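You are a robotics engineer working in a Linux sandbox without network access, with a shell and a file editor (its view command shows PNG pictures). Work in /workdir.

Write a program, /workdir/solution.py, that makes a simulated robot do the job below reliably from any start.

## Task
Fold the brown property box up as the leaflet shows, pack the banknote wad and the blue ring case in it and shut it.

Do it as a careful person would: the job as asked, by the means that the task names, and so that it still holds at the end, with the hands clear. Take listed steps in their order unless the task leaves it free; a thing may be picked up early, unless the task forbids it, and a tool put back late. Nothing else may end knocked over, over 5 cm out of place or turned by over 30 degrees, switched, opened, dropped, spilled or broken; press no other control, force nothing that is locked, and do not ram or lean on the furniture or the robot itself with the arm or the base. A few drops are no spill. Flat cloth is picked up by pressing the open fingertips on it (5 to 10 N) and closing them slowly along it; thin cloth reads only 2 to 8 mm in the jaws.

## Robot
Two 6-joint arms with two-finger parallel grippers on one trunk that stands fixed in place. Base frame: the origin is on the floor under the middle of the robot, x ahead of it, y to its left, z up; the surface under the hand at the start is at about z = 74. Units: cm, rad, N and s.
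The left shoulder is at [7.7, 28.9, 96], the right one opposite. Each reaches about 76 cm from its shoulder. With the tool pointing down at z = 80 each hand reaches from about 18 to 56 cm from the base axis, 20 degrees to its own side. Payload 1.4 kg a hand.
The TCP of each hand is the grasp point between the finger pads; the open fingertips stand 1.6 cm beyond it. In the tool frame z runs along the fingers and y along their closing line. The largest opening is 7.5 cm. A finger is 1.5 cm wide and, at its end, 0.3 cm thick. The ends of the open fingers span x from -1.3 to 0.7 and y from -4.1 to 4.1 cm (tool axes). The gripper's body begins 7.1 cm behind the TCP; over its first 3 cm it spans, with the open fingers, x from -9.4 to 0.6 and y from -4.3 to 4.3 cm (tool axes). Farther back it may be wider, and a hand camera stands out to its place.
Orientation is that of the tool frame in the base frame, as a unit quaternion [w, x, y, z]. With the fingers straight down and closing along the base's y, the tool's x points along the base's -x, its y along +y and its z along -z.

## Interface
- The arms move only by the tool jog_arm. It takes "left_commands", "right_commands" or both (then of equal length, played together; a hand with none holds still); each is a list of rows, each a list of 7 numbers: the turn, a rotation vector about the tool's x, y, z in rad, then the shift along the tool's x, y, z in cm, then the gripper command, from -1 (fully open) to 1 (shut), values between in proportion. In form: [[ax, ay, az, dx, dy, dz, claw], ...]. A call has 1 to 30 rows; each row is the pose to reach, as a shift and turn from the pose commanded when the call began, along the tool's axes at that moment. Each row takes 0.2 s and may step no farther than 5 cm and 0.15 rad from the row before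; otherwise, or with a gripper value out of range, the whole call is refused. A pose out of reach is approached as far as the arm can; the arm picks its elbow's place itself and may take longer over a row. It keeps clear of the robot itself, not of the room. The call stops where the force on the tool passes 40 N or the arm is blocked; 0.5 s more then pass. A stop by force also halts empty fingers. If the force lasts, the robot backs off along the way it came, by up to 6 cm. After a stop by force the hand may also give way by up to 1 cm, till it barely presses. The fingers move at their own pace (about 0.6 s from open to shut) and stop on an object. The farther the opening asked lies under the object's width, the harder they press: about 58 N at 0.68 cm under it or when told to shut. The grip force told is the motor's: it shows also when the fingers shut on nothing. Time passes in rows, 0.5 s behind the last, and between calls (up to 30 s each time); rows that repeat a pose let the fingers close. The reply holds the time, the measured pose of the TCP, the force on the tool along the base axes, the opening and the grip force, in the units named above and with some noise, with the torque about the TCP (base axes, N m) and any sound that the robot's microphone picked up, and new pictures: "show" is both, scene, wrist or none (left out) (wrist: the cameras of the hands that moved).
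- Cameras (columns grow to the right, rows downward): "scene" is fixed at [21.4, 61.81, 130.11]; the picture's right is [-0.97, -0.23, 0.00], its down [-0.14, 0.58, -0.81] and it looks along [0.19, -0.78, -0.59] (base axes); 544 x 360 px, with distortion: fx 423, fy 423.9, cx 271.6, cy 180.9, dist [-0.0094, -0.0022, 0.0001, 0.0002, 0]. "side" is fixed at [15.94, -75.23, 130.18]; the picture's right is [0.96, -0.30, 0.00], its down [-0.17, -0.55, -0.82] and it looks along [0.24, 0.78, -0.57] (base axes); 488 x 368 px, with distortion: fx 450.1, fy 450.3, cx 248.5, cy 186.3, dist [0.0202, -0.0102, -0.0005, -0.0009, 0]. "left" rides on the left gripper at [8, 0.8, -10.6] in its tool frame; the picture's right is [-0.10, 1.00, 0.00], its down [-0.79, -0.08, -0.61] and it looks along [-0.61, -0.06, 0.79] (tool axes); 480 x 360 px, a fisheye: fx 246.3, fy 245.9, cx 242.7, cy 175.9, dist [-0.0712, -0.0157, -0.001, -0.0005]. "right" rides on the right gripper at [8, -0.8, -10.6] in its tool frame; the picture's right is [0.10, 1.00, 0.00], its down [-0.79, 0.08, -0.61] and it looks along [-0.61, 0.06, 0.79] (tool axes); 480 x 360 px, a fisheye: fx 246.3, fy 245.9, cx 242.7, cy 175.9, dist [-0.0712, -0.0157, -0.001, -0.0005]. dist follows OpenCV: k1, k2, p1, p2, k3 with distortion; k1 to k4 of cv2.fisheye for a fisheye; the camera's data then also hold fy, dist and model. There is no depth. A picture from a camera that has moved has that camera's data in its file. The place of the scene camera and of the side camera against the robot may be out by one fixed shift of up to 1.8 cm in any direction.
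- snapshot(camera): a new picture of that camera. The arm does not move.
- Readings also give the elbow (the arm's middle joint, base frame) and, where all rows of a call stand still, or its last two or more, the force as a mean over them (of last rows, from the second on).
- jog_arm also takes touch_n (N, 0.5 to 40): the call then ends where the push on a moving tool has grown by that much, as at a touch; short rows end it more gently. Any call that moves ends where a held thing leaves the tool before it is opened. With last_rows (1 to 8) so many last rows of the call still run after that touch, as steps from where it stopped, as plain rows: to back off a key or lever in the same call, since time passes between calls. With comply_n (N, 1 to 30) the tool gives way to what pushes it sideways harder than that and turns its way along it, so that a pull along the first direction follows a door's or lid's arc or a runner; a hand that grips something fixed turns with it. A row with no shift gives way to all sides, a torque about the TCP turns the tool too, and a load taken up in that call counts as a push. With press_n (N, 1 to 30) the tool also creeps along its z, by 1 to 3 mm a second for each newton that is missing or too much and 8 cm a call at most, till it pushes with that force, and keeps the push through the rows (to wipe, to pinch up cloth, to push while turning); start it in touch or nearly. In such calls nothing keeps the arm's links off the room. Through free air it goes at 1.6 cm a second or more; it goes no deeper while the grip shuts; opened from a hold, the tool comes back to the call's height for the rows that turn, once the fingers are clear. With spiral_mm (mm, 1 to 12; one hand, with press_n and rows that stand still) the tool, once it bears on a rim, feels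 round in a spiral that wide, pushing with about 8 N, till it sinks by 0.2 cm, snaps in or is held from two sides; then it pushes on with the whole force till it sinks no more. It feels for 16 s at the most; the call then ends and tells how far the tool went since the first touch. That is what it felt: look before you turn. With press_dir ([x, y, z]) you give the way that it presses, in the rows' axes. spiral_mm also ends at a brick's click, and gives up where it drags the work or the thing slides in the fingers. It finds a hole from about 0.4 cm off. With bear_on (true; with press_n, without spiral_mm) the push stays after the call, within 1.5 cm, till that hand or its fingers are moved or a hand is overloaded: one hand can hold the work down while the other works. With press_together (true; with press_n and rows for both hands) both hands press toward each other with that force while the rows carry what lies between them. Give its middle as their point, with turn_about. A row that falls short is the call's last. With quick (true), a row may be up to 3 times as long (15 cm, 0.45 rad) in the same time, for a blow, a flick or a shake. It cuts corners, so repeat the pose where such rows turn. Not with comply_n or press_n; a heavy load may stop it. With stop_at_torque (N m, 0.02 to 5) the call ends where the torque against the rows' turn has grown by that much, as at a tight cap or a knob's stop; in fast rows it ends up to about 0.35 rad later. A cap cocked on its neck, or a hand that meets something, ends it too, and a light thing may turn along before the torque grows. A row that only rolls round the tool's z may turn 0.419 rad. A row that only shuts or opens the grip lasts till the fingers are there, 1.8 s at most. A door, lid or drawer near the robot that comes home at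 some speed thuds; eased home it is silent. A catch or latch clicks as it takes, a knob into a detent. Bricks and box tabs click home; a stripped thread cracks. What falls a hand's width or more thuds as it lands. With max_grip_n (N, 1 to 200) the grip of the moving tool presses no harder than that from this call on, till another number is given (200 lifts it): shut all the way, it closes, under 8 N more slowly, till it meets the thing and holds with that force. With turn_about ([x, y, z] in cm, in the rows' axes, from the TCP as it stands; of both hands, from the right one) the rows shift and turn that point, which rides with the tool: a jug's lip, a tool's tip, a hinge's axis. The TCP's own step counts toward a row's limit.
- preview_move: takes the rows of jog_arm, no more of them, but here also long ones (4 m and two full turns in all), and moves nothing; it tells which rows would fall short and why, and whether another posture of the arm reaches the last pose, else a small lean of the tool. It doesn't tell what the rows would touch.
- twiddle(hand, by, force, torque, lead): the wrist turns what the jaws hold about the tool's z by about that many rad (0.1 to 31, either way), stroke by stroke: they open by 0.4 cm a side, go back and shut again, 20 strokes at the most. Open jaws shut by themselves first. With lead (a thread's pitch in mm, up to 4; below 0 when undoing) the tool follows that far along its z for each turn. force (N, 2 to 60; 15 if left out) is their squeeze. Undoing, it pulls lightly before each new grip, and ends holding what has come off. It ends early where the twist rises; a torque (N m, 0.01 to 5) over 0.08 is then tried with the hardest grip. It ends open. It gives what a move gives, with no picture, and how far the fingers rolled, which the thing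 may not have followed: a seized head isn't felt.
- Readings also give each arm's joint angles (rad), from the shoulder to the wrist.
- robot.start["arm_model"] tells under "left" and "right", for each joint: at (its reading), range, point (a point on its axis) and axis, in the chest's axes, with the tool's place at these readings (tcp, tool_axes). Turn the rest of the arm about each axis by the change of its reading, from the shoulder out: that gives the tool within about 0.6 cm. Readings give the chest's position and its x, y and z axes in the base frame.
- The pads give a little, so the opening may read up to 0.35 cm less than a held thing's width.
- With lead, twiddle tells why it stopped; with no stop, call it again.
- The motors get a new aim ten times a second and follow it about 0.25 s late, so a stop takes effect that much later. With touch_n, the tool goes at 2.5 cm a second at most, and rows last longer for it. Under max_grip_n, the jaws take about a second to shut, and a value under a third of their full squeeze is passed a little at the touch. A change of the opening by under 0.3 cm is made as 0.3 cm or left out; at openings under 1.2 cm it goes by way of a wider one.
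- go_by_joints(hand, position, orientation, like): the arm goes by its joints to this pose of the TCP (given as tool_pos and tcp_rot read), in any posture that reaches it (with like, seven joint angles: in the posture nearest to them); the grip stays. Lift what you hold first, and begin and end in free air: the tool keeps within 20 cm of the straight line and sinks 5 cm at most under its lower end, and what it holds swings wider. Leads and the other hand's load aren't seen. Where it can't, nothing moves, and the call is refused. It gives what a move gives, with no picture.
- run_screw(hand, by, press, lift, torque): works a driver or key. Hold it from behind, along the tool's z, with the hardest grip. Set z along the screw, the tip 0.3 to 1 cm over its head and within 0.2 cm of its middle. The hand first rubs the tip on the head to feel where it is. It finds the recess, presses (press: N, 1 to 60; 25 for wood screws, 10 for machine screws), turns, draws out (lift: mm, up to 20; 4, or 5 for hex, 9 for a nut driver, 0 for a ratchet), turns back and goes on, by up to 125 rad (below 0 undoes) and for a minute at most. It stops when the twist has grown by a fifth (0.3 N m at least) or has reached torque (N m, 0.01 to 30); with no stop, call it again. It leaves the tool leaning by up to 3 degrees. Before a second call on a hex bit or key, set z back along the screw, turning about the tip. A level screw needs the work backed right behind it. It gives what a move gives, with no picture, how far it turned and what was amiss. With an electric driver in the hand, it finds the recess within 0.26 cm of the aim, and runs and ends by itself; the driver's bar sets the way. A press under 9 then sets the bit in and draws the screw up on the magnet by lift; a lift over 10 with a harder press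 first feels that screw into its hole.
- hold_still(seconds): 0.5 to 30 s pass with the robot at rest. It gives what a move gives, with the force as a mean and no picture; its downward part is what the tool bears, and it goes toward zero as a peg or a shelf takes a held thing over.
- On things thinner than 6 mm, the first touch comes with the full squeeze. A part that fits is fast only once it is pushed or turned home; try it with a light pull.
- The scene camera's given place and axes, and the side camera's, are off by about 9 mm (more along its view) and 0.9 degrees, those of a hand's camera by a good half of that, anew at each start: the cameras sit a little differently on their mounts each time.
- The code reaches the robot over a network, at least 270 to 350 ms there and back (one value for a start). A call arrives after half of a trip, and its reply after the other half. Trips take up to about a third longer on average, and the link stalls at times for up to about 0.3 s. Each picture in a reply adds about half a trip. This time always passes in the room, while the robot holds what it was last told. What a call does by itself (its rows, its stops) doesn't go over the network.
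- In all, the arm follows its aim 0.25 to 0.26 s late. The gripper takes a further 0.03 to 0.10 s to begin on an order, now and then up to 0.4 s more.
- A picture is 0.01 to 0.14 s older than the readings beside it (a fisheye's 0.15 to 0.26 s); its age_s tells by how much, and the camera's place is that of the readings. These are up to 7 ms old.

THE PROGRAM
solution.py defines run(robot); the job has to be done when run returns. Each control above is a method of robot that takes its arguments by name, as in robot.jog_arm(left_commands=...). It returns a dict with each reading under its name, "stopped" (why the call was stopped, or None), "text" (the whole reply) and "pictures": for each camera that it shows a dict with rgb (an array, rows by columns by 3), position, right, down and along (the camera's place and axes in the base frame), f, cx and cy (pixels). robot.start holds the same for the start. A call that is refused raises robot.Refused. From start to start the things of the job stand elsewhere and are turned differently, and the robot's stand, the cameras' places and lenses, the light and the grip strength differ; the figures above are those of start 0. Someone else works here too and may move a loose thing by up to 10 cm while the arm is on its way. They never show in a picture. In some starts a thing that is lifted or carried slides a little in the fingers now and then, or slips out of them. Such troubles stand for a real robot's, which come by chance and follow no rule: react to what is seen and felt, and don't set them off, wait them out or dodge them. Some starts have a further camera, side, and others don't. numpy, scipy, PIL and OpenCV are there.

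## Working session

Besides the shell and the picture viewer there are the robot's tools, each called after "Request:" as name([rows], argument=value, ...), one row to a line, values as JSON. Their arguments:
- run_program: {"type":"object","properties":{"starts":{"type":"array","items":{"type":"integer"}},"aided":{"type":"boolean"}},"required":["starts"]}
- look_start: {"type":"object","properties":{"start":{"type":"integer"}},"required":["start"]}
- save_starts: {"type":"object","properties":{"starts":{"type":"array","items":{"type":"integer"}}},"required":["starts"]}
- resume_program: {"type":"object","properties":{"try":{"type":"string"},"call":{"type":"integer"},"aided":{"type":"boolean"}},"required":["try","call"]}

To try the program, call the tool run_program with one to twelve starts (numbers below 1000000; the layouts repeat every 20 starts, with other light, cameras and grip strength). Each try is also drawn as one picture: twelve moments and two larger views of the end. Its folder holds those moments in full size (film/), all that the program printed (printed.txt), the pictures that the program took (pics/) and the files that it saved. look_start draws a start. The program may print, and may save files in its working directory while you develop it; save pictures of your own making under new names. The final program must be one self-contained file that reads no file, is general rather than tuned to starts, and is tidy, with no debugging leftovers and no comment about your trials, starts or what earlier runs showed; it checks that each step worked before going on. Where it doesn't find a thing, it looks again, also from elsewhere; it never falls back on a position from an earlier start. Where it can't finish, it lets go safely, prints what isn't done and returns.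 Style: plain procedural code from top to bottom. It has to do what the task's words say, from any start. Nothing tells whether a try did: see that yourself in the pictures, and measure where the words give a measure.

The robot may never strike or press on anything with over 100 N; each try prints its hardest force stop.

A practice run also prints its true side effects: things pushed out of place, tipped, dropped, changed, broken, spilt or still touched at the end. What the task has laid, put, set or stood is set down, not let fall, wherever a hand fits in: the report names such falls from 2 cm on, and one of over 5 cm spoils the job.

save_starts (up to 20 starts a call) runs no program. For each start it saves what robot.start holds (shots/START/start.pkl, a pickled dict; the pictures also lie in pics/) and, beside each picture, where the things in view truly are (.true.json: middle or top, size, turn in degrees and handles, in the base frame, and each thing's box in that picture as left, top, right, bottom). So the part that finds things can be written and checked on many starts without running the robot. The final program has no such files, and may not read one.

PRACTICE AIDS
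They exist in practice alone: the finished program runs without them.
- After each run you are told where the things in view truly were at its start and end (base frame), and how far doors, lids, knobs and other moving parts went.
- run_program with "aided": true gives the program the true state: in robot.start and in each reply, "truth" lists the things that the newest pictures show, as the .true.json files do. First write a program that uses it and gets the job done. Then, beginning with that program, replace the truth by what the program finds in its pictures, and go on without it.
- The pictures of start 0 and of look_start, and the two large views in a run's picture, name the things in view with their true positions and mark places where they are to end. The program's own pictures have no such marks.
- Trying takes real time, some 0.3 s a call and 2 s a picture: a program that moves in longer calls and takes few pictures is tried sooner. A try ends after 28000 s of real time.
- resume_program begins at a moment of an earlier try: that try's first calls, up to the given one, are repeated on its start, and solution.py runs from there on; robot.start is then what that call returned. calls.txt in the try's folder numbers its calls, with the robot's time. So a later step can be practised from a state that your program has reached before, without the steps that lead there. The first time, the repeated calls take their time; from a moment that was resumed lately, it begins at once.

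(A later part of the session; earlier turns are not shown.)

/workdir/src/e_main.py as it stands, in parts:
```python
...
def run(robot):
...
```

Request:
run_program(starts=[0,3,4,6,8,12,16,15], aided=true)

```text
start 0: the program ran to its end; ended at 1104 s after 353 calls; force stops 0; side effects: none; picture: runs/071_start0/film.png
truly, at the start (base frame, cm): brown property box middle [30.4, -4.3, 74.1], turned -96.0 degrees; banknote wad middle [39.2, 22.2, 74.9], turned 134.0 degrees; brown property box inside top [30.8, -4.4, 74.2], turned -96.0 degrees; blue ring case middle [37.3, -38.3, 75.2], turned 83.0 degrees; brown property box left wall top middle [31.9, 9.4, 74.1], turned to -0.0 degrees (shut 90.0, open 0.0); brown property box left inner wall middle [32.2, 12.0, 74.1], turned to -0.0 degrees (shut 90.0, open 0.0); brown property box left outer wall middle [31.6, 6.7, 74.1], turned to -0.0 degrees (shut 90.0, open 0.0); brown property box left front ear middle [24.4, 6.8, 74.1], turned to -0.0 degrees (shut 90.0, open 0.0); brown property box left back ear middle [38.7, 5.2, 74.1], turned to 0.0 degrees (shut 90.0, open 0.0); brown property box right inner wall middle [28.5, -20.7, 74.1], turned to -0.0 degrees (shut 90.0, open 0.0); brown property box right wall top middle [28.8, -18.1, 74.1], turned to -0.0 degrees (shut 90.0, open 0.0); brown property box left lid wing middle [46.1, 3.5, 74.1], turned to 0.0 degrees (shut 90.0, open 0.0); brown property box front wall middle [23.1, -3.5, 74.1], turned to 0.0 degrees (shut 90.0, open 0.0); brown property box right back ear middle [36.3, -15.5, 74.1], turned to 0.0 degrees (shut 90.0, open 0.0); brown property box right outer wall middle [29.1, -15.4, 74.1], turned to -0.0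 degrees (shut 90.0, open 0.0); brown property box back wall middle [37.7, -5.2, 74.1], turned to -0.0 degrees (shut 90.0, open 0.0)
truly, at the end (base frame, cm): brown property box middle [35.2, 0.1, 74.1], turned -92.0 degrees; banknote wad middle [45.2, 39.4, 74.9], turned 89.0 degrees; brown property box inside top [35.5, 0.0, 74.2], turned -92.0 degrees; blue ring case middle [37.3, -38.3, 75.2], turned 83.0 degrees; brown property box right inner wall middle [34.7, -16.4, 74.2], turned to 0.3 degrees (shut 90.0, open 0.0); brown property box left inner wall middle [35.6, 16.5, 74.2], turned to -0.1 degrees (shut 90.0, open 0.0); brown property box right wall top middle [34.7, -13.8, 74.1], turned to -0.3 degrees (shut 90.0, open 0.0); brown property box left wall top middle [35.6, 13.9, 74.2], turned to 0.0 degrees (shut 90.0, open 0.0); brown property box right lid wing middle [41.8, -9.7, 83.8], turned to -0.1 degrees (shut 90.0, open 0.0); brown property box left front ear middle [29.8, 9.1, 77.1], turned to 74.3 degrees (shut 90.0, open 0.0); brown property box right front ear middle [29.3, -8.7, 77.1], turned to 73.1 degrees (shut 90.0, open 0.0); brown property box left lid wing middle [42.3, 9.4, 83.8], turned to -0.4 degrees (shut 90.0, open 0.0); brown property box right outer wall middle [34.8, -11.0, 74.1], turned to 0.5 degrees (shut 90.0, open 0.0); brown property box left outer wall middle [35.5, 11.1, 74.1], turned to 0.6 degrees (shut 90.0, open 0.0); brown property box right back ear middle [38.2, -8.3, 76.8], turned to 92.5 degrees (shut 90.0, open 0.0); brown property box left back ear middle [38.7, 8.2, 76.8], turned to 91.6 degrees (shut 90.0, open 0.0)
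truly, parts that move: brown property box left wall top turns from 90 (shut) to 0 (open) degrees: -0 at the start, -0 to 0.1 on the way, 0 at the end; brown property box left inner wall turns from 90 (shut) to 0 (open) degrees: -0 at the start, -0.1 to -0 on the way, -0.1 at the end; brown property box left outer wall turns from 90 (shut) to 0 (open) degrees: -0 at the start, -0 to 1.1 on the way, 0.6 at the end; brown property box left front ear turns from 90 (shut) to 0 (open) degrees: -0 at the start, -0 to 171.9 on the way, 74.3 at the end; brown property box left back ear turns from 90 (shut) to 0 (open) degrees: 0 at the start, -13.7 to 168.5 on the way, 91.6 at the end; brown property box right inner wall turns from 90 (shut) to 0 (open) degrees: -0 at the start, -0 to 0.3 on the way, 0.3 at the end; brown property box right wall top turns from 90 (shut) to 0 (open) degrees: -0 at the start, -0.3 to 0.1 on the way, -0.3 at the end; brown property box left lid wing turns from 90 (shut) to 0 (open) degrees: 0 at the start, -26.2 to 109.7 on the way, -0.4 at the end

start 3: the program ran to its end; ended at 1113 s after 357 calls; force stops 0; side effects: none; picture: runs/071_start3/film.png
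truly, at the start (base frame, cm): brown property box middle [27.3, -19.1, 74.1], turned -101.0 degrees; banknote wad middle [36.7, 18.0, 74.9], turned 76.0 degrees; brown property box inside top [27.7, -19.1, 74.2], turned -101.0 degrees; blue ring case middle [39.6, -41.8, 75.2], turned 79.0 degrees; brown property box left inner wall middle [30.6, -2.9, 74.1], turned to -0.0 degrees (shut 90.0, open 0.0); brown property box left wall top middle [30.1, -5.5, 74.1], turned to -0.0 degrees (shut 90.0, open 0.0); brown property box left outer wall middle [29.5, -8.2, 74.1], turned to -0.0 degrees (shut 90.0, open 0.0); brown property box left front ear middle [22.3, -7.4, 74.1], turned to -0.0 degrees (shut 90.0, open 0.0); brown property box left back ear middle [36.4, -10.3, 74.1], turned to 0.0 degrees (shut 90.0, open 0.0); brown property box right inner wall middle [24.1, -35.2, 74.1], turned to -0.0 degrees (shut 90.0, open 0.0); brown property box right wall top middle [24.6, -32.6, 74.1], turned to -0.0 degrees (shut 90.0, open 0.0); brown property box front wall middle [20.2, -17.6, 74.1], turned to 0.0 degrees (shut 90.0, open 0.0); brown property box right outer wall middle [25.2, -29.9, 74.1], turned to -0.0 degrees (shut 90.0, open 0.0); brown property box right back ear middle [32.3, -30.7, 74.1], turned to 0.0 degrees (shut 90.0, open 0.0); brown property box left lid wing middle [43.7, -12.6, 74.1], turned to 0.0 degrees (shut 90.0, open 0.0); brown property box back wall middle [34.6, -20.5, 74.1], turned to -0.0 degrees (shut 90.0, open 0.0)
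truly, at the end (base frame, cm): brown property box middle [33.7, 0.5, 74.1], turned -90.0 degrees; banknote wad middle [45.1, 40.2, 74.9], turned 91.0 degrees; brown property box inside top [34.1, 0.5, 74.2], turned -90.0 degrees; blue ring case middle [39.6, -41.8, 75.2], turned 79.0 degrees; brown property box right inner wall middle [33.7, -16.0, 74.2], turned to 0.2 degrees (shut 90.0, open 0.0); brown property box left inner wall middle [33.8, 17.0, 74.2], turned to -0.0 degrees (shut 90.0, open 0.0); brown property box right wall top middle [33.7, -13.3, 74.1], turned to -0.2 degrees (shut 90.0, open 0.0); brown property box left wall top middle [33.7, 14.3, 74.2], turned to 0.1 degrees (shut 90.0, open 0.0); brown property box right lid wing middle [40.5, -9.1, 83.8], turned to -0.0 degrees (shut 90.0, open 0.0); brown property box left lid wing middle [40.6, 10.1, 83.8], turned to -0.2 degrees (shut 90.0, open 0.0); brown property box right front ear middle [28.1, -8.3, 77.1], turned to 76.8 degrees (shut 90.0, open 0.0); brown property box left front ear middle [28.1, 9.4, 77.1], turned to 74.0 degrees (shut 90.0, open 0.0); brown property box right outer wall middle [33.7, -10.6, 74.1], turned to 0.5 degrees (shut 90.0, open 0.0); brown property box left outer wall middle [33.7, 11.6, 74.1], turned to 0.6 degrees (shut 90.0, open 0.0); brown property box right back ear middle [37.0, -7.7, 76.8], turned to 93.7 degrees (shut 90.0, open 0.0); brown property box left back ear middle [37.0, 8.8, 76.8], turned to 92.0 degrees (shut 90.0, open 0.0)
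truly, parts that move: brown property box left inner wall turns from 90 (shut) to 0 (open) degrees: -0 at the start, -0 to -0 on the way, -0 at the end; brown property box left wall top turns from 90 (shut) to 0 (open) degrees: -0 at the start, -0 to 0.1 on the way, 0.1 at the end; brown property box left outer wall turns from 90 (shut) to 0 (open) degrees: -0 at the start, -0 to 1.2 on the way, 0.6 at the end; brown property box left front ear turns from 90 (shut) to 0 (open) degrees: -0 at the start, -0 to 171.9 on the way, 74 at the end; brown property box left back ear turns from 90 (shut) to 0 (open) degrees: 0 at the start, -14.9 to 167.8 on the way, 92 at the end; brown property box right inner wall turns from 90 (shut) to 0 (open) degrees: -0 at the start, -0 to 0.3 on the way, 0.2 at the end; brown property box right wall top turns from 90 (shut) to 0 (open) degrees: -0 at the start, -0.2 to 0.1 on the way, -0.2 at the end; brown property box front wall turns from 90 (shut) to 0 (open) degrees: 0 at the start, 0 to 82.1 on the way, 35.1 at the end

start 4: the program ran to its end; ended at 1042 s after 343 calls; force stops 0; side effects: none; picture: runs/071_start4/film.png
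truly, at the start (base frame, cm): brown property box middle [36.6, -11.7, 74.1], turned -53.0 degrees; banknote wad middle [47.5, 13.0, 74.9], turned -69.0 degrees; brown property box inside top [36.9, -11.5, 74.2], turned -53.0 degrees; blue ring case middle [45.3, -44.3, 75.2], turned 65.0 degrees; brown property box left inner wall middle [26.6, 1.4, 74.1], turned to -0.0 degrees (shut 90.0, open 0.0); brown property box left wall top middle [28.2, -0.7, 74.1], turned to -0.0 degrees (shut 90.0, open 0.0); brown property box left outer wall middle [29.9, -2.9, 74.1], turned to -0.0 degrees (shut 90.0, open 0.0); brown property box left back ear middle [36.0, 0.9, 74.1], turned to 0.0 degrees (shut 90.0, open 0.0); brown property box left front ear middle [24.6, -7.7, 74.1], turned to -0.0 degrees (shut 90.0, open 0.0); brown property box left lid wing middle [42.6, 4.8, 74.1], turned to 0.0 degrees (shut 90.0, open 0.0); brown property box back wall middle [42.5, -7.3, 74.1], turned to -0.0 degrees (shut 90.0, open 0.0); brown property box front wall middle [30.8, -16.1, 74.1], turned to 0.0 degrees (shut 90.0, open 0.0); brown property box lid middle [48.2, -2.9, 74.1], turned to -0.0 degrees (shut 90.0, open 0.0); brown property box tuck flap middle [53.8, 1.2, 74.1], turned to -0.0 degrees (shut 90.0, open 0.0); brown property box right outer wall middle [43.3, -20.6, 74.1], turned to -0.0 degrees (shut 90.0, open 0.0); brown property box right back ear middle [48.6, -15.7, 74.1], turned to 0.0 degrees (shut 90.0, open 0.0)
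truly, at the end (base frame, cm): brown property box middle [36.1, 0.4, 74.1], turned -90.0 degrees; banknote wad middle [45.4, 39.8, 74.9], turned -90.0 degrees; brown property box inside top [36.5, 0.4, 74.2], turned -90.0 degrees; blue ring case middle [45.3, -44.3, 75.2], turned 65.0 degrees; brown property box left inner wall middle [36.0, 16.9, 74.2], turned to -0.0 degrees (shut 90.0, open 0.0); brown property box right inner wall middle [36.1, -16.1, 74.2], turned to 0.2 degrees (shut 90.0, open 0.0); brown property box left wall top middle [36.0, 14.2, 74.2], turned to 0.1 degrees (shut 90.0, open 0.0); brown property box right wall top middle [36.1, -13.4, 74.2], turned to -0.2 degrees (shut 90.0, open 0.0); brown property box right front ear middle [30.6, -8.5, 77.1], turned to 74.0 degrees (shut 90.0, open 0.0); brown property box right lid wing middle [42.8, -9.2, 83.8], turned to 0.4 degrees (shut 90.0, open 0.0); brown property box left lid wing middle [42.8, 10.0, 83.8], turned to -1.2 degrees (shut 90.0, open 0.0); brown property box left front ear middle [30.6, 9.0, 77.2], turned to 81.9 degrees (shut 90.0, open 0.0); brown property box left outer wall middle [36.0, 11.5, 74.1], turned to 0.6 degrees (shut 90.0, open 0.0); brown property box right outer wall middle [36.1, -10.7, 74.1], turned to 0.6 degrees (shut 90.0, open 0.0); brown property box left back ear middle [39.3, 8.6, 76.8], turned to 92.9 degrees (shut 90.0, open 0.0); brown property box right back ear middle [39.4, -7.8, 76.8], turned to 93.6 degrees (shut 90.0, open 0.0)
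truly, parts that move: brown property box left inner wall turns from 90 (shut) to 0 (open) degrees: -0 at the start, -0 to -0 on the way, -0 at the end; brown property box left wall top turns from 90 (shut) to 0 (open) degrees: -0 at the start, -0 to 0.2 on the way, 0.1 at the end; brown property box left outer wall turns from 90 (shut) to 0 (open) degrees: -0 at the start, -0 to 1.1 on the way, 0.6 at the end; brown property box left back ear turns from 90 (shut) to 0 (open) degrees: 0 at the start, -12.6 to 172 on the way, 92.9 at the end; brown property box left front ear turns from 90 (shut) to 0 (open) degrees: -0 at the start, -0 to 171.8 on the way, 81.9 at the end; brown property box left lid wing turns from 90 (shut) to 0 (open) degrees: 0 at the start, -26.3 to 35.1 on the way, -1.2 at the end; brown property box back wall turns from 90 (shut) to 0 (open) degrees: -0 at the start, -0 to 147.8 on the way, 78.7 at the end; brown property box front wall turns from 90 (shut) to 0 (open) degrees: 0 at the start, 0 to 80.4 on the way, 38.1 at the end

start 6: the program ran to its end; ended at 757 s after 355 calls; force stops 0; side effects: property box is still touched; property box front is still touched; property box right inner is still touched; property box lid is still touched; picture: runs/071_start6/film.png
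truly, at the start (base frame, cm): brown property box middle [31.5, -1.3, 74.1], turned -116.0 degrees; banknote wad middle [45.6, 31.3, 74.9], turned -92.0 degrees; brown property box inside top [31.8, -1.5, 74.2], turned -116.0 degrees; blue ring case middle [44.6, -25.8, 75.2], turned 112.0 degrees; brown property box right lid wing middle [40.5, -16.4, 74.1], turned to 0.0 degrees (shut 90.0, open 0.0); brown property box right inner wall middle [24.2, -16.1, 74.1], turned to -0.0 degrees (shut 90.0, open 0.0); brown property box left inner wall middle [38.7, 13.5, 74.1], turned to -0.0 degrees (shut 90.0, open 0.0); brown property box left front ear middle [29.6, 11.2, 74.1], turned to -0.0 degrees (shut 90.0, open 0.0); brown property box right back ear middle [33.3, -13.8, 74.1], turned to 0.0 degrees (shut 90.0, open 0.0); brown property box left wall top middle [37.6, 11.1, 74.1], turned to -0.0 degrees (shut 90.0, open 0.0); brown property box right wall top middle [25.4, -13.7, 74.1], turned to -0.0 degrees (shut 90.0, open 0.0)
truly, at the end (base frame, cm): brown property box middle [37.6, 1.3, 74.1], turned -89.0 degrees; banknote wad middle [45.0, 39.2, 74.9], turned -90.0 degrees; blue ring case middle [45.1, -39.9, 75.2], turned 90.0 degrees; brown property box right front ear middle [35.0, -7.1, 76.4], turned to 89.4 degrees (shut 90.0, open 0.0); brown property box right outer wall middle [37.8, -7.3, 76.6], turned to 89.5 degrees (shut 90.0, open 0.0); brown property box right inner wall middle [37.8, -6.8, 76.7], turned to 93.0 degrees (shut 90.0, open 0.0); brown property box right wall top middle [37.8, -7.1, 79.1], turned to 86.2 degrees (shut 90.0, open 0.0); brown property box left front ear middle [34.5, 10.1, 76.4], turned to 75.4 degrees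 (shut 90.0, open 0.0); brown property box right back ear middle [40.9, -7.0, 76.7], turned to 89.3 degrees (shut 90.0, open 0.0); brown property box front wall middle [32.7, 1.2, 76.6], turned to 89.4 degrees (shut 90.0, open 0.0); brown property box left outer wall middle [37.3, 12.4, 74.1], turned to 0.8 degrees (shut 90.0, open 0.0); brown property box left back ear middle [40.5, 9.7, 76.7], turned to 90.6 degrees (shut 90.0, open 0.0); brown property box left wall top middle [37.3, 15.1, 74.2], turned to 0.0 degrees (shut 90.0, open 0.0); brown property box back wall middle [42.8, 1.4, 76.6], turned to 82.7 degrees (shut 90.0, open 0.0); brown property box right lid wing middle [44.3, -8.1, 83.8], turned to 0.4 degrees (shut 90.0, open 0.0); brown property box left inner wall middle [37.2, 17.8, 74.2], turned to -0.1 degrees (shut 90.0, open 0.0)
truly, parts that move: brown property box right lid wing turns from 90 (shut) to 0 (open) degrees: 0 at the start, -0.3 to 1.7 on the way, 0.4 at the end; brown property box right inner wall turns from 90 (shut) to 0 (open) degrees: -0 at the start, -0 to 116.6 on the way, 93 at the end; brown property box left inner wall turns from 90 (shut) to 0 (open) degrees: -0 at the start, -0.1 to -0 on the way, -0.1 at the end; brown property box left front ear turns from 90 (shut) to 0 (open) degrees: -0 at the start, -0 to 172 on the way, 75.4 at the end; brown property box right back ear turns from 90 (shut) to 0 (open) degrees: 0 at the start, -13.9 to 172 on the way, 89.3 at the end; brown property box left wall top turns from 90 (shut) to 0 (open) degrees: -0 at the start, -0 to 0.1 on the way, 0 at the end; brown property box right wall top turns from 90 (shut) to 0 (open) degrees: -0 at the start, -0.2 to 87.6 on the way, 86.2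 at the end; brown property box right outer wall turns from 90 (shut) to 0 (open) degrees: -0 at the start, -0.1 to 90.7 on the way, 89.5 at the end

start 8: the program ran to its end; ended at 1060 s after 342 calls; force stops 0; side effects: none; picture: runs/071_start8/film.png
truly, at the start (base frame, cm): brown property box middle [48.0, -9.7, 74.1], turned -95.0 degrees; banknote wad middle [48.6, 21.7, 74.9], turned -58.0 degrees; brown property box inside top [48.4, -9.7, 74.2], turned -95.0 degrees; blue ring case middle [55.2, -30.7, 75.2], turned 66.0 degrees; brown property box right inner wall middle [46.5, -26.1, 74.1], turned to -0.0 degrees (shut 90.0, open 0.0); brown property box right wall top middle [46.7, -23.4, 74.1], turned to -0.0 degrees (shut 90.0, open 0.0); brown property box right front ear middle [39.9, -19.4, 74.1], turned to -0.0 degrees (shut 90.0, open 0.0); brown property box right outer wall middle [47.0, -20.7, 74.1], turned to -0.0 degrees (shut 90.0, open 0.0)
truly, at the end (base frame, cm): brown property box middle [38.9, 0.2, 74.1], turned -90.0 degrees; banknote wad middle [45.3, 39.5, 74.9], turned -90.0 degrees; brown property box inside top [39.3, 0.2, 74.2], turned -90.0 degrees; blue ring case middle [45.9, -39.2, 75.2], turned 91.0 degrees; brown property box right inner wall middle [38.7, -16.3, 74.2], turned to 0.2 degrees (shut 90.0, open 0.0); brown property box left inner wall middle [39.0, 16.7, 74.2], turned to -0.0 degrees (shut 90.0, open 0.0); brown property box right wall top middle [38.7, -13.6, 74.2], turned to -0.2 degrees (shut 90.0, open 0.0); brown property box left wall top middle [39.0, 14.0, 74.2], turned to 0.1 degrees (shut 90.0, open 0.0); brown property box right front ear middle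 [33.4, -8.6, 77.1], turned to 74.5 degrees (shut 90.0, open 0.0); brown property box left front ear middle [33.6, 9.0, 77.2], turned to 79.1 degrees (shut 90.0, open 0.0); brown property box right outer wall middle [38.8, -10.9, 74.1], turned to 0.6 degrees (shut 90.0, open 0.0); brown property box right lid wing middle [45.5, -9.4, 83.8], turned to 0.4 degrees (shut 90.0, open 0.0); brown property box left outer wall middle [38.9, 11.3, 74.1], turned to 0.6 degrees (shut 90.0, open 0.0); brown property box left lid wing middle [45.7, 9.7, 83.8], turned to 0.1 degrees (shut 90.0, open 0.0); brown property box right back ear middle [42.1, -8.0, 76.8], turned to 95.1 degrees (shut 90.0, open 0.0); brown property box left back ear middle [42.2, 8.4, 76.8], turned to 93.0 degrees (shut 90.0, open 0.0)
truly, parts that move: brown property box right inner wall turns from 90 (shut) to 0 (open) degrees: -0 at the start, -0 to 2 on the way, 0.2 at the end; brown property box right wall top turns from 90 (shut) to 0 (open) degrees: -0 at the start, -0.3 to 2.1 on the way, -0.2 at the end; brown property box right front ear turns from 90 (shut) to 0 (open) degrees: -0 at the start, -0 to 172 on the way, 74.5 at the end; brown property box right outer wall turns from 90 (shut) to 0 (open) degrees: -0 at the start, -0.1 to 2.2 on the way, 0.6 at the end; brown property box front wall turns from 90 (shut) to 0 (open) degrees: 0 at the start, 0 to 81.1 on the way, 39.5 at the end; brown property box left front ear turns from 90 (shut) to 0 (open) degrees: -0 at the start, -0 to 171.7 on the way, 79.1 at the end; brown property box left inner wall turns from 90 (shut) to 0 (open) degrees: -0 at the start, -0 to -0 on the way, -0 at the end; brown property box right back ear turns from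 90 (shut) to 0 (open) degrees: 0 at the start, -11.4 to 172 on the way, 95.1 at the end

start 12: the program ran to its end; ended at 1145 s after 379 calls; force stops 0; side effects: none; picture: runs/071_start12/film.png
truly, at the start (base frame, cm): brown property box middle [27.4, 13.1, 74.1], turned -84.0 degrees; banknote wad middle [36.2, 35.5, 74.9], turned 19.0 degrees; brown property box inside top [27.8, 13.1, 74.2], turned -84.0 degrees; blue ring case middle [40.3, -24.3, 75.2], turned 68.0 degrees; brown property box left back ear middle [33.5, 24.2, 74.1], turned to 0.0 degrees (shut 90.0, open 0.0); brown property box left outer wall middle [26.2, 24.1, 74.1], turned to -0.0 degrees (shut 90.0, open 0.0); brown property box left wall top middle [26.0, 26.9, 74.1], turned to -0.0 degrees (shut 90.0, open 0.0); brown property box left inner wall middle [25.7, 29.5, 74.1], turned to -0.0 degrees (shut 90.0, open 0.0); brown property box left lid wing middle [41.1, 24.2, 74.1], turned to 0.0 degrees (shut 90.0, open 0.0); brown property box left front ear middle [19.2, 22.7, 74.1], turned to -0.0 degrees (shut 90.0, open 0.0); brown property box back wall middle [34.8, 13.9, 74.1], turned to -0.0 degrees (shut 90.0, open 0.0); brown property box lid middle [41.9, 14.7, 74.1], turned to -0.0 degrees (shut 90.0, open 0.0); brown property box front wall middle [20.2, 12.3, 74.1], turned to 0.0 degrees (shut 90.0, open 0.0); brown property box tuck flap middle [48.8, 15.4, 74.1], turned to -0.0 degrees (shut 90.0, open 0.0); brown property box right back ear middle [35.7, 3.5, 74.1], turned to 0.0 degrees (shut 90.0, open 0.0); brown property box right outer wall middle [28.6, 2.1, 74.1], turned to -0.0 degrees (shut 90.0, open 0.0)
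truly, at the end (base frame, cm): brown property box middle [34.2, 0.4, 74.1], turned -90.0 degrees; banknote wad middle [44.3, 39.8, 74.9], turned 90.0 degrees; brown property box inside top [34.6, 0.4, 74.2], turned -90.0 degrees; blue ring case middle [45.1, -39.0, 75.2], turned 91.0 degrees; brown property box right inner wall middle [34.1, -16.1, 74.2], turned to 0.2 degrees (shut 90.0, open 0.0); brown property box left inner wall middle [34.3, 16.9, 74.2], turned to -0.0 degrees (shut 90.0, open 0.0); brown property box right wall top middle [34.1, -13.4, 74.2], turned to -0.2 degrees (shut 90.0, open 0.0); brown property box left wall top middle [34.3, 14.2, 74.2], turned to 0.1 degrees (shut 90.0, open 0.0); brown property box right lid wing middle [40.8, -9.2, 83.8], turned to 0.1 degrees (shut 90.0, open 0.0); brown property box left lid wing middle [40.9, 9.9, 83.8], turned to -0.2 degrees (shut 90.0, open 0.0); brown property box right front ear middle [28.6, -8.5, 77.1], turned to 74.1 degrees (shut 90.0, open 0.0); brown property box left front ear middle [28.7, 9.3, 77.1], turned to 74.4 degrees (shut 90.0, open 0.0); brown property box right outer wall middle [34.1, -10.7, 74.1], turned to 0.6 degrees (shut 90.0, open 0.0); brown property box left outer wall middle [34.3, 11.5, 74.1], turned to 0.7 degrees (shut 90.0, open 0.0); brown property box right back ear middle [37.4, -7.9, 76.8], turned to 93.1 degrees (shut 90.0, open 0.0); brown property box left back ear middle [37.5, 8.6, 76.8], turned to 93.3 degrees (shut 90.0, open 0.0)
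truly, parts that move: brown property box left back ear turns from 90 (shut) to 0 (open) degrees: 0 at the start, -14.1 to 172 on the way, 93.3 at the end; brown property box left outer wall turns from 90 (shut) to 0 (open) degrees: -0 at the start, -0 to 1.2 on the way, 0.7 at the end; brown property box left wall top turns from 90 (shut) to 0 (open) degrees: -0 at the start, -0 to 0.2 on the way, 0.1 at the end; brown property box left inner wall turns from 90 (shut) to 0 (open) degrees: -0 at the start, -0 to -0 on the way, -0 at the end; brown property box left lid wing turns from 90 (shut) to 0 (open) degrees: 0 at the start, -26.1 to 101.8 on the way, -0.2 at the end; brown property box left front ear turns from 90 (shut) to 0 (open) degrees: -0 at the start, -0 to 166.5 on the way, 74.4 at the end; brown property box back wall turns from 90 (shut) to 0 (open) degrees: -0 at the start, -0 to 148.4 on the way, 79.1 at the end; brown property box lid turns from 90 (shut) to 0 (open) degrees: -0 at the start, -3.7 to 9.9 on the way, 0.8 at the end

start 16: the program ran to its end; ended at 1102 s after 350 calls; force stops 0; side effects: none; picture: runs/071_start16/film.png
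truly, at the start (base frame, cm): brown property box middle [49.6, -8.9, 74.1], turned -58.0 degrees; banknote wad middle [58.0, 23.6, 74.9], turned 155.0 degrees; brown property box inside top [50.0, -8.7, 74.2], turned -58.0 degrees; blue ring case middle [58.9, -32.4, 75.2], turned 85.0 degrees
truly, at the end (base frame, cm): brown property box middle [39.6, -0.2, 74.1], turned -91.0 degrees; banknote wad middle [44.6, 38.9, 74.9], turned 90.0 degrees; brown property box inside top [40.0, -0.2, 74.2], turned -91.0 degrees; blue ring case middle [44.8, -39.8, 75.2], turned 90.0 degrees; brown property box left inner wall middle [39.9, 16.3, 74.2], turned to -0.0 degrees (shut 90.0, open 0.0); brown property box right inner wall middle [39.3, -16.7, 74.2], turned to 0.2 degrees (shut 90.0, open 0.0); brown property box left wall top middle [39.9, 13.6, 74.2], turned to 0.1 degrees (shut 90.0, open 0.0); brown property box left front ear middle [34.2, 8.8, 77.1], turned to 74.3 degrees (shut 90.0, open 0.0); brown property box right wall top middle [39.3, -14.1, 74.2], turned to -0.2 degrees (shut 90.0, open 0.0); brown property box right front ear middle [33.9, -9.0, 77.1], turned to 73.8 degrees (shut 90.0, open 0.0); brown property box left outer wall middle [39.8, 10.9, 74.1], turned to 0.6 degrees (shut 90.0, open 0.0); brown property box right outer wall middle [39.4, -11.3, 74.1], turned to 0.6 degrees (shut 90.0, open 0.0); brown property box right lid wing middle [46.1, -9.9, 83.8], turned to -0.1 degrees (shut 90.0, open 0.0); brown property box left lid wing middle [46.6, 9.2, 83.8], turned to -2.4 degrees (shut 90.0, open 0.0); brown property box left back ear middle [43.0, 8.0, 76.8], turned to 91.7 degrees (shut 90.0, open 0.0); brown property box right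 back ear middle [42.7, -8.6, 76.8], turned to 92.0 degrees (shut 90.0, open 0.0)
truly, parts that move: brown property box front wall turns from 90 (shut) to 0 (open) degrees: 0 at the start, -0.1 to 80.2 on the way, 36.3 at the end; brown property box left inner wall turns from 90 (shut) to 0 (open) degrees: -0 at the start, -0 to -0 on the way, -0 at the end; brown property box left front ear turns from 90 (shut) to 0 (open) degrees: -0 at the start, -0 to 170.8 on the way, 74.3 at the end; brown property box right front ear turns from 90 (shut) to 0 (open) degrees: -0 at the start, -0 to 168.3 on the way, 73.8 at the end; brown property box left wall top turns from 90 (shut) to 0 (open) degrees: -0 at the start, -0 to 0.1 on the way, 0.1 at the end; brown property box left outer wall turns from 90 (shut) to 0 (open) degrees: -0 at the start, -0 to 1.1 on the way, 0.6 at the end; brown property box left back ear turns from 90 (shut) to 0 (open) degrees: 0 at the start, -11.7 to 168.4 on the way, 91.7 at the end; brown property box right outer wall turns from 90 (shut) to 0 (open) degrees: -0 at the start, -0.1 to 1.8 on the way, 0.6 at the end

start 15: the program ran to its end; ended at 1142 s after 360 calls; force stops 0; side effects: none; picture: runs/071_start15/film.png
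truly, at the start (base frame, cm): brown property box middle [31.6, -12.9, 74.1], turned -61.0 degrees; banknote wad middle [37.9, 12.3, 74.9], turned 8.0 degrees; brown property box inside top [31.9, -12.7, 74.2], turned -61.0 degrees; blue ring case middle [36.9, -39.9, 75.2], turned 98.0 degrees; brown property box right front ear middle [30.3, -25.5, 74.1], turned to -0.0 degrees (shut 90.0, open 0.0); brown property box right inner wall middle [39.5, -27.4, 74.1], turned to -0.0 degrees (shut 90.0, open 0.0); brown property box right wall top middle [38.2, -25.1, 74.1], turned to -0.0 degrees (shut 90.0, open 0.0); brown property box right outer wall middle [36.9, -22.7, 74.1], turned to -0.0 degrees (shut 90.0, open 0.0); brown property box front wall middle [25.2, -16.4, 74.1], turned to 0.0 degrees (shut 90.0, open 0.0); brown property box right back ear middle [42.9, -18.6, 74.1], turned to 0.0 degrees (shut 90.0, open 0.0); brown property box back wall middle [38.1, -9.4, 74.1], turned to -0.0 degrees (shut 90.0, open 0.0); brown property box right lid wing middle [49.1, -14.3, 74.1], turned to 0.0 degrees (shut 90.0, open 0.0); brown property box left front ear middle [20.3, -7.2, 74.1], turned to -0.0 degrees (shut 90.0, open 0.0); brown property box left outer wall middle [26.3, -3.2, 74.1], turned to -0.0 degrees (shut 90.0, open 0.0); brown property box lid middle [44.4, -5.9, 74.1], turned to -0.0 degrees (shut 90.0, open 0.0); brown property box left lid wing middle [39.9, 2.5, 74.1], turned to 0.0 degrees (shut 90.0, open 0.0)
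truly, at the end (base frame, cm): brown property box middle [34.3, 0.1, 74.1], turned -91.0 degrees; banknote wad middle [45.5, 39.4, 74.9], turned 90.0 degrees; brown property box inside top [34.7, 0.1, 74.2], turned -91.0 degrees; blue ring case middle [36.9, -39.9, 75.2], turned 98.0 degrees; brown property box right inner wall middle [33.9, -16.4, 74.2], turned to 0.2 degrees (shut 90.0, open 0.0); brown property box left inner wall middle [34.7, 16.6, 74.2], turned to -0.1 degrees (shut 90.0, open 0.0); brown property box right wall top middle [34.0, -13.7, 74.2], turned to -0.2 degrees (shut 90.0, open 0.0); brown property box left wall top middle [34.7, 13.9, 74.2], turned to 0.0 degrees (shut 90.0, open 0.0); brown property box right lid wing middle [41.1, -9.7, 83.8], turned to -0.2 degrees (shut 90.0, open 0.0); brown property box left lid wing middle [41.5, 9.5, 83.7], turned to -0.6 degrees (shut 90.0, open 0.0); brown property box left front ear middle [28.9, 9.0, 77.1], turned to 79.1 degrees (shut 90.0, open 0.0); brown property box right front ear middle [28.4, -8.7, 77.0], turned to 73.4 degrees (shut 90.0, open 0.0); brown property box right outer wall middle [34.0, -11.0, 74.1], turned to 0.6 degrees (shut 90.0, open 0.0); brown property box left outer wall middle [34.6, 11.2, 74.1], turned to 0.6 degrees (shut 90.0, open 0.0); brown property box right back ear middle [37.5, -8.2, 76.8], turned to 92.9 degrees (shut 90.0, open 0.0); brown property box left back ear middle [37.9, 8.3, 76.8], turned to 92.4 degrees (shut 90.0, open 0.0)
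truly, parts that move: brown property box right front ear turns from 90 (shut) to 0 (open) degrees: -0 at the start, -0 to 170.4 on the way, 73.4 at the end; brown property box right inner wall turns from 90 (shut) to 0 (open) degrees: -0 at the start, -0 to 0.3 on the way, 0.2 at the end; brown property box right wall top turns from 90 (shut) to 0 (open) degrees: -0 at the start, -0.3 to 0.1 on the way, -0.2 at the end; brown property box right outer wall turns from 90 (shut) to 0 (open) degrees: -0 at the start, -0.1 to 1.5 on the way, 0.6 at the end; brown property box front wall turns from 90 (shut) to 0 (open) degrees: 0 at the start, 0 to 80.3 on the way, 33.8 at the end; brown property box right back ear turns from 90 (shut) to 0 (open) degrees: 0 at the start, -14.9 to 171.2 on the way, 92.9 at the end; brown property box back wall turns from 90 (shut) to 0 (open) degrees: -0 at the start, -0 to 148.8 on the way, 77.3 at the end; brown property box right lid wing turns from 90 (shut) to 0 (open) degrees: 0 at the start, -0.2 to 1.6 on the way, -0.2 at the end
```

```bash
cd /workdir; cat > sum.sh <<'E'
#!/bin/bash
# sum.sh [runprefix]: troubles of all tries of the last run
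D=$(ls -d /workdir/runs/$1* | tail -1)
for d in ${D%_start*}_start*; do echo "## ${d##*/} pry $(grep -h '\] pry' $d/out.txt | sed 's/.*\] pry \[[^]]*\] \([0-9.]*\).*/\1/' | tr '\n' ' ') seat $(grep -ho 'seated [-0-9]*' $d/out.txt | cut -c8- | tr '\n' ' ') looks $(grep -c '\] see' $d/out.txt) minq $(grep -ho 'see q[0-9.]*' $d/out.txt | sort | head -1 | cut -c6-)"
grep -h -E 'Trying|Not done|is folded|WRONG|MOVED|tight|>>|Error| < |study failed' $d/out.txt | grep -v "'heard: click'\]" | cut -c1-200; done
E
chmod +x sum.sh; ./sum.sh
```

```text
## 071_start0 pry 22 27  seat  looks 34 minq 0.71
Trying to roll the right wall in: the jaws missed the card.
[285] pinch:1185 < hold_front:1568 < roll_side:1649
[295] see q0.83 front=60~1 back=77~1 RO=1~2 RT=-1~21 RI=3~21 RFE=57~2 RBE=93~1 err [0.22 0.09 0.31] front+25 LFE+11 RFE-16 WRONG
Trying to roll the right wall in: the box was lost from view.
[311] see q0.83 front=60~1 back=77~1 RO=-0~2 RT=-0~21 RI=3~21 RFE=59~2 RBE=94~1 err [0.17 0.05 0.44] front+25 LFE+16 RFE-14 WRONG
Trying to roll the right wall in: the box was lost from view.
[327] see q0.83 front=60~1 back=77~1 RO=0~2 RT=-1~21 RI=5~21 RFE=56~2 RBE=93~1 err [0.21 0.02 0.42] front+25 LFE+16 RFE-17 WRONG
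Trying to roll the right wall in: the box was lost from view.
[343] see q0.83 front=60~1 back=77~1 RO=0~2 RT=-3~21 RI=6~21 RFE=181~1 RBE=93~1 err [0.18 0.08 0.3 ] front+25 LFE+12 RFE+108 WRONG
[347] see q0.78 front=111~2 back=78~1 RO=1~2 RT=-2~19 RI=3~20 RFE=91~2 RBE=94~1 err [0.19 0.07 0.36] front+76 LFE+18 RFE+18 WRONG
[351] see q0.79 front=60~1 back=78~1 RO=0~2 RT=-6~18 RI=10~18 RFE=59~2 RBE=94~1 err [0.18 0.07 0.35] front+26 LFE+17 RI+9 RFE-14 WRONG
Trying to roll the right wall in: the box was lost from view.
Not done: roll the right wall in, roll the left wall in, pack the banknote wad, pack the ring case, shut the lid.
## 071_start12 pry 18 32  seat  looks 33 minq 0.70
Trying to roll the right wall in: the jaws missed the card.
[311] pinch:1185 < hold_front:1568 < roll_side:1649
[321] see q0.85 front=59~1 back=80~1 RO=2~2 RT=-1~21 RI=1~21 RFE=76~2 RBE=93~1 err [0.15 0.1  0.15] front+23 LFE+18 WRONG
Trying to roll the right wall in: the box was lost from view.
[337] see q0.85 front=59~1 back=80~1 RO=2~2 RT=-2~21 RI=3~21 RFE=76~2 RBE=94~1 err [0.17 0.08 0.25] front+23 LFE+17 WRONG
Trying to roll the right wall in: the box was lost from view.
[353] see q0.85 front=59~1 back=80~1 RO=2~2 RT=-2~21 RI=3~21 RFE=75~2 RBE=93~1 err [0.19 0.13 0.15] front+23 LFE+16 WRONG
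Trying to roll the right wall in: the box was lost from view.
[369] see q0.85 front=59~1 back=79~1 RO=2~2 RT=-2~21 RI=2~21 RFE=75~2 RBE=94~1 err [0.19 0.08 0.21] front+23 LFE+17 WRONG
Trying to roll the right wall in: the box was lost from view.
Not done: roll the right wall in, roll the left wall in, pack the banknote wad, pack the ring case, shut the lid.
## 071_start15 pry 22 32  seat  looks 34 minq 0.70
Trying to roll the right wall in: the jaws missed the card.
[292] pinch:1185 < hold_front:1568 < roll_side:1649
[302] see q0.87 front=34~1 back=75~1 RO=-44~2 RT=17~20 RI=50~19 RFE=73~1 RBE=93~1 err [0.04 0.15 0.01] RO-44 RT+18 RI+50 WRONG
[306] see q0.87 front=34~1 back=76~1 RO=-46~2 RT=-9~22 RI=-3~23 RFE=76~1 RBE=93~1 err [0.07 0.06 0.27] RO-46 WRONG
Trying to roll the right wall in: the box was lost from view.
[318] see q0.87 front=34~1 back=75~1 RO=-41~2 RT=-9~21 RI=12~22 RFE=73~1 RBE=93~1 err [0.08 0.14 0.07] RO-42 RT-9 RI+12 WRONG
Trying to roll the right wall in: the box was lost from view.
Trying to roll the right wall in: the box was lost from view.
Trying to roll the right wall in: the box was lost from view.
Not done: roll the right wall in, roll the left wall in, pack the banknote wad, pack the ring case, shut the lid.
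## 071_start16 pry 32  seat  looks 32 minq 0.71
Trying to roll the right wall in: the jaws missed the card.
[282] pinch:1185 < hold_front:1568 < roll_side:1649
[292] see q0.87 front=61~1 back=79~1 RO=-0~2 RT=0~21 RI=5~22 RFE=59~2 RBE=92~1 err [ 0.06  0.06 -0.07] front+25 LFE+13 RFE-15 WRONG
Trying to roll the right wall in: the box was lost from view.
[308] see q0.87 front=61~1 back=79~1 RO=0~2 RT=-0~21 RI=4~21 RFE=180~1 RBE=92~1 err [ 0.05  0.01 -0.17] front+25 LFE+14 RFE+106 WRONG
Trying to roll the right wall in: the box was lost from view.
[324] see q0.85 front=61~1 back=79~1 RO=-0~2 RT=0~21 RI=5~22 RFE=57~2 RBE=93~1 err [ 0.13  0.05 -0.1 ] front+24 LFE+13 RFE-17 WRONG
Trying to roll the right wall in: the box was lost from view.
[340] see q0.85 front=61~1 back=79~1 RO=-0~2 RT=0~21 RI=5~22 RFE=59~3 RBE=93~1 err [ 0.11  0.06 -0.09] front+25 LFE+14 RFE-15 WRONG
Trying to roll the right wall in: the box was lost from view.
Not done: roll the right wall in, roll the left wall in, pack the banknote wad, pack the ring case, shut the lid.
## 071_start3 pry 27 27  seat  looks 33 minq 0.72
Trying to roll the right wall in: the jaws missed the card.
[289] pinch:1185 < hold_front:1568 < roll_side:1649
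[299] see q0.85 front=61~1 back=78~1 RO=2~2 RT=-2~21 RI=2~21 RFE=57~2 RBE=95~1 err [0.11 0.03 0.06] front+26 LFE+19 RFE-20 WRONG
[303] see q0.81 front=119~1 back=79~1 RO=2~2 RT=-5~19 RI=5~20 RFE=91~2 RBE=95~1 err [0.09 0.02 0.11] front+84 LFE+21 RFE+15 WRONG
[307] see q0.81 front=61~1 back=79~1 RO=1~1 RT=-4~16 RI=6~17 RFE=57~1 RBE=95~1 err [0.08 0.02 0.1 ] front+26 LFE+20 RFE-20 WRONG
Trying to roll the right wall in: the box was lost from view.
[315] see q0.86 front=60~1 back=78~1 RO=2~2 RT=-1~21 RI=5~22 RFE=181~1 RBE=95~1 err [0.11 0.04 0.08] front+25 LFE+19 RFE+104 WRONG
[319] see q0.83 front=61~1 back=79~1 RO=1~2 RT=-2~19 RI=3~19 RFE=56~1 RBE=95~1 err [0.1  0.   0.18] front+25 LFE+21 RFE-21 WRONG
[323] see q0.81 front=61~1 back=79~1 RO=1~1 RT=-2~17 RI=3~17 RFE=57~1 RBE=95~1 err [0.07 0.02 0.17] front+26 LFE+20 RFE-20 WRONG
Trying to roll the right wall in: the box was lost from view.
[331] see q0.86 front=60~1 back=78~1 RO=4~2 RT=1~21 RI=-6~21 RFE=181~1 RBE=95~1 err [0.1  0.01 0.07] front+26 LFE+21 RFE+104 WRONG
[339] see q0.82 front=61~1 back=79~1 RO=1~2 RT=1~18 RI=1~18 RFE=57~1 RBE=95~1 err [0.09 0.03 0.12] front+26 LFE+21 RFE-20 WRONG
Trying to roll the right wall in: the box was lost from view.
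[347] see q0.80 front=61~1 back=78~1 RO=71~2 RT=4~20 RI=-1~21 RFE=56~2 RBE=95~1 err [0.09 0.02 0.17] front+26 LFE+21 RO+70 RFE-21 WRONG
Trying to roll the right wall in: the box was lost from view.
Not done: roll the right wall in, roll the left wall in, pack the banknote wad, pack the ring case, shut the lid.
## 071_start4 pry 37  seat  looks 31 minq 0.75
Trying to roll the right wall in: the jaws missed the card.
[275] pinch:1185 < hold_front:1568 < roll_side:1649
Trying to roll the right wall in: the box was lost from view.
Trying to roll the right wall in: the box was lost from view.
Trying to roll the right wall in: the box was lost from view.
Trying to roll the right wall in: the box was lost from view.
Not done: roll the right wall in, roll the left wall in, pack the banknote wad, pack the ring case, shut the lid.
## 071_start6 pry 37  seat  looks 19 minq 0.72
[258] see q0.72 RBE=77~2 err [0.12 0.16 0.11] front+31 RFE+11 RBE-17 WRONG
Trying to fold the ears in: the right back ear crease stands at 77 degrees.
[258] expect:1191 < fold_ear:1601
[340] >> ['stopped in row 1 (right hand): the held thing left the tool; the commanded pose is now the measured one']
Trying to roll the right wall in: a move was cut short.
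[348] play:318 < go:342 < seat_tab:1635 < roll_side:1666
[349] >> ['right hand out of reach, approached as far as the arm can: row 4 (row 4: the arm would meet the other arm; short by 2.2 cm and 0.017 rad)', 'the right forearm leant on something, up to 8 N'
Trying to roll the right wall in: a move was cut short.
[349] play:318 < go:342 < let_go:1158 < clear_hands:1813
[350] >> ['right hand out of reach, approached as far as the arm can: row 1 (row 1: the arm would meet the other arm; short by 0.8 cm and 0.017 rad)', 'the left forearm leant on something, up to 4 N']
Trying to roll the right wall in: a move was cut short.
[350] play:318 < go:342 < let_go:1158 < clear_hands:1813
[351] >> ['right hand out of reach, approached as far as the arm can: row 1 (row 1: the arm would meet the other arm; short by 0.8 cm and 0.017 rad)', 'the left forearm leant on something, up to 4 N']
Trying to roll the right wall in: a move was cut short.
[351] play:318 < go:342 < let_go:1158 < clear_hands:1813
[352] >> ['right hand out of reach, approached as far as the arm can: row 1 (row 1: the arm would meet the other arm; short by 0.8 cm and 0.017 rad)', 'the left forearm leant on something, up to 5 N']
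Trying to roll the right wall in: a move was cut short.
[352] play:318 < go:342 < let_go:1158 < clear_hands:1813
Not done: roll the right wall in, roll the left wall in, pack the banknote wad, pack the ring case, shut the lid.
[353] >> ['right hand out of reach, approached as far as the arm can: row 1 (row 1: the arm would meet the other arm; short by 0.8 cm and 0.017 rad)', 'the left forearm leant on something, up to 4 N']
Trying to clear the hands: a move was cut short.
[354] >> ['right hand out of reach, approached as far as the arm can: row 1 (row 1: the arm would meet the other arm; short by 0.8 cm and 0.017 rad)', 'the left forearm leant on something, up to 5 N']
Trying to clear the hands: a move was cut short.
[355] >> ['right hand out of reach, approached as far as the arm can: row 1 (row 1: the arm would meet the other arm; short by 0.8 cm and 0.017 rad)', 'the left forearm leant on something, up to 5 N']
Trying to clear the hands: a move was cut short.
## 071_start8 pry 37  seat  looks 31 minq 0.74
Trying to roll the right wall in: the jaws missed the card.
[274] pinch:1185 < hold_front:1568 < roll_side:1649
[284] see q0.86 front=60~1 back=80~1 RO=-0~2 RT=-2~21 RI=7~21 RFE=181~1 RBE=96~1 err [ 0.09  0.   -0.08] front+20 LFE+15 RFE+107 WRONG
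Trying to roll the right wall in: the box was lost from view.
[300] see q0.86 front=60~1 back=80~1 RO=-0~2 RT=1~21 RI=4~21 RFE=181~1 RBE=96~1 err [ 0.07  0.01 -0.13] front+20 LFE+14 RFE+106 WRONG
Trying to roll the right wall in: the box was lost from view.
[316] see q0.87 front=60~1 back=80~1 RO=0~2 RT=-1~21 RI=4~21 RFE=181~1 RBE=96~1 err [ 0.04  0.03 -0.03] front+20 LFE+14 RFE+106 WRONG
Trying to roll the right wall in: the box was lost from view.
Trying to roll the right wall in: the box was lost from view.
Not done: roll the right wall in, roll the left wall in, pack the banknote wad, pack the ring case, shut the lid.
```

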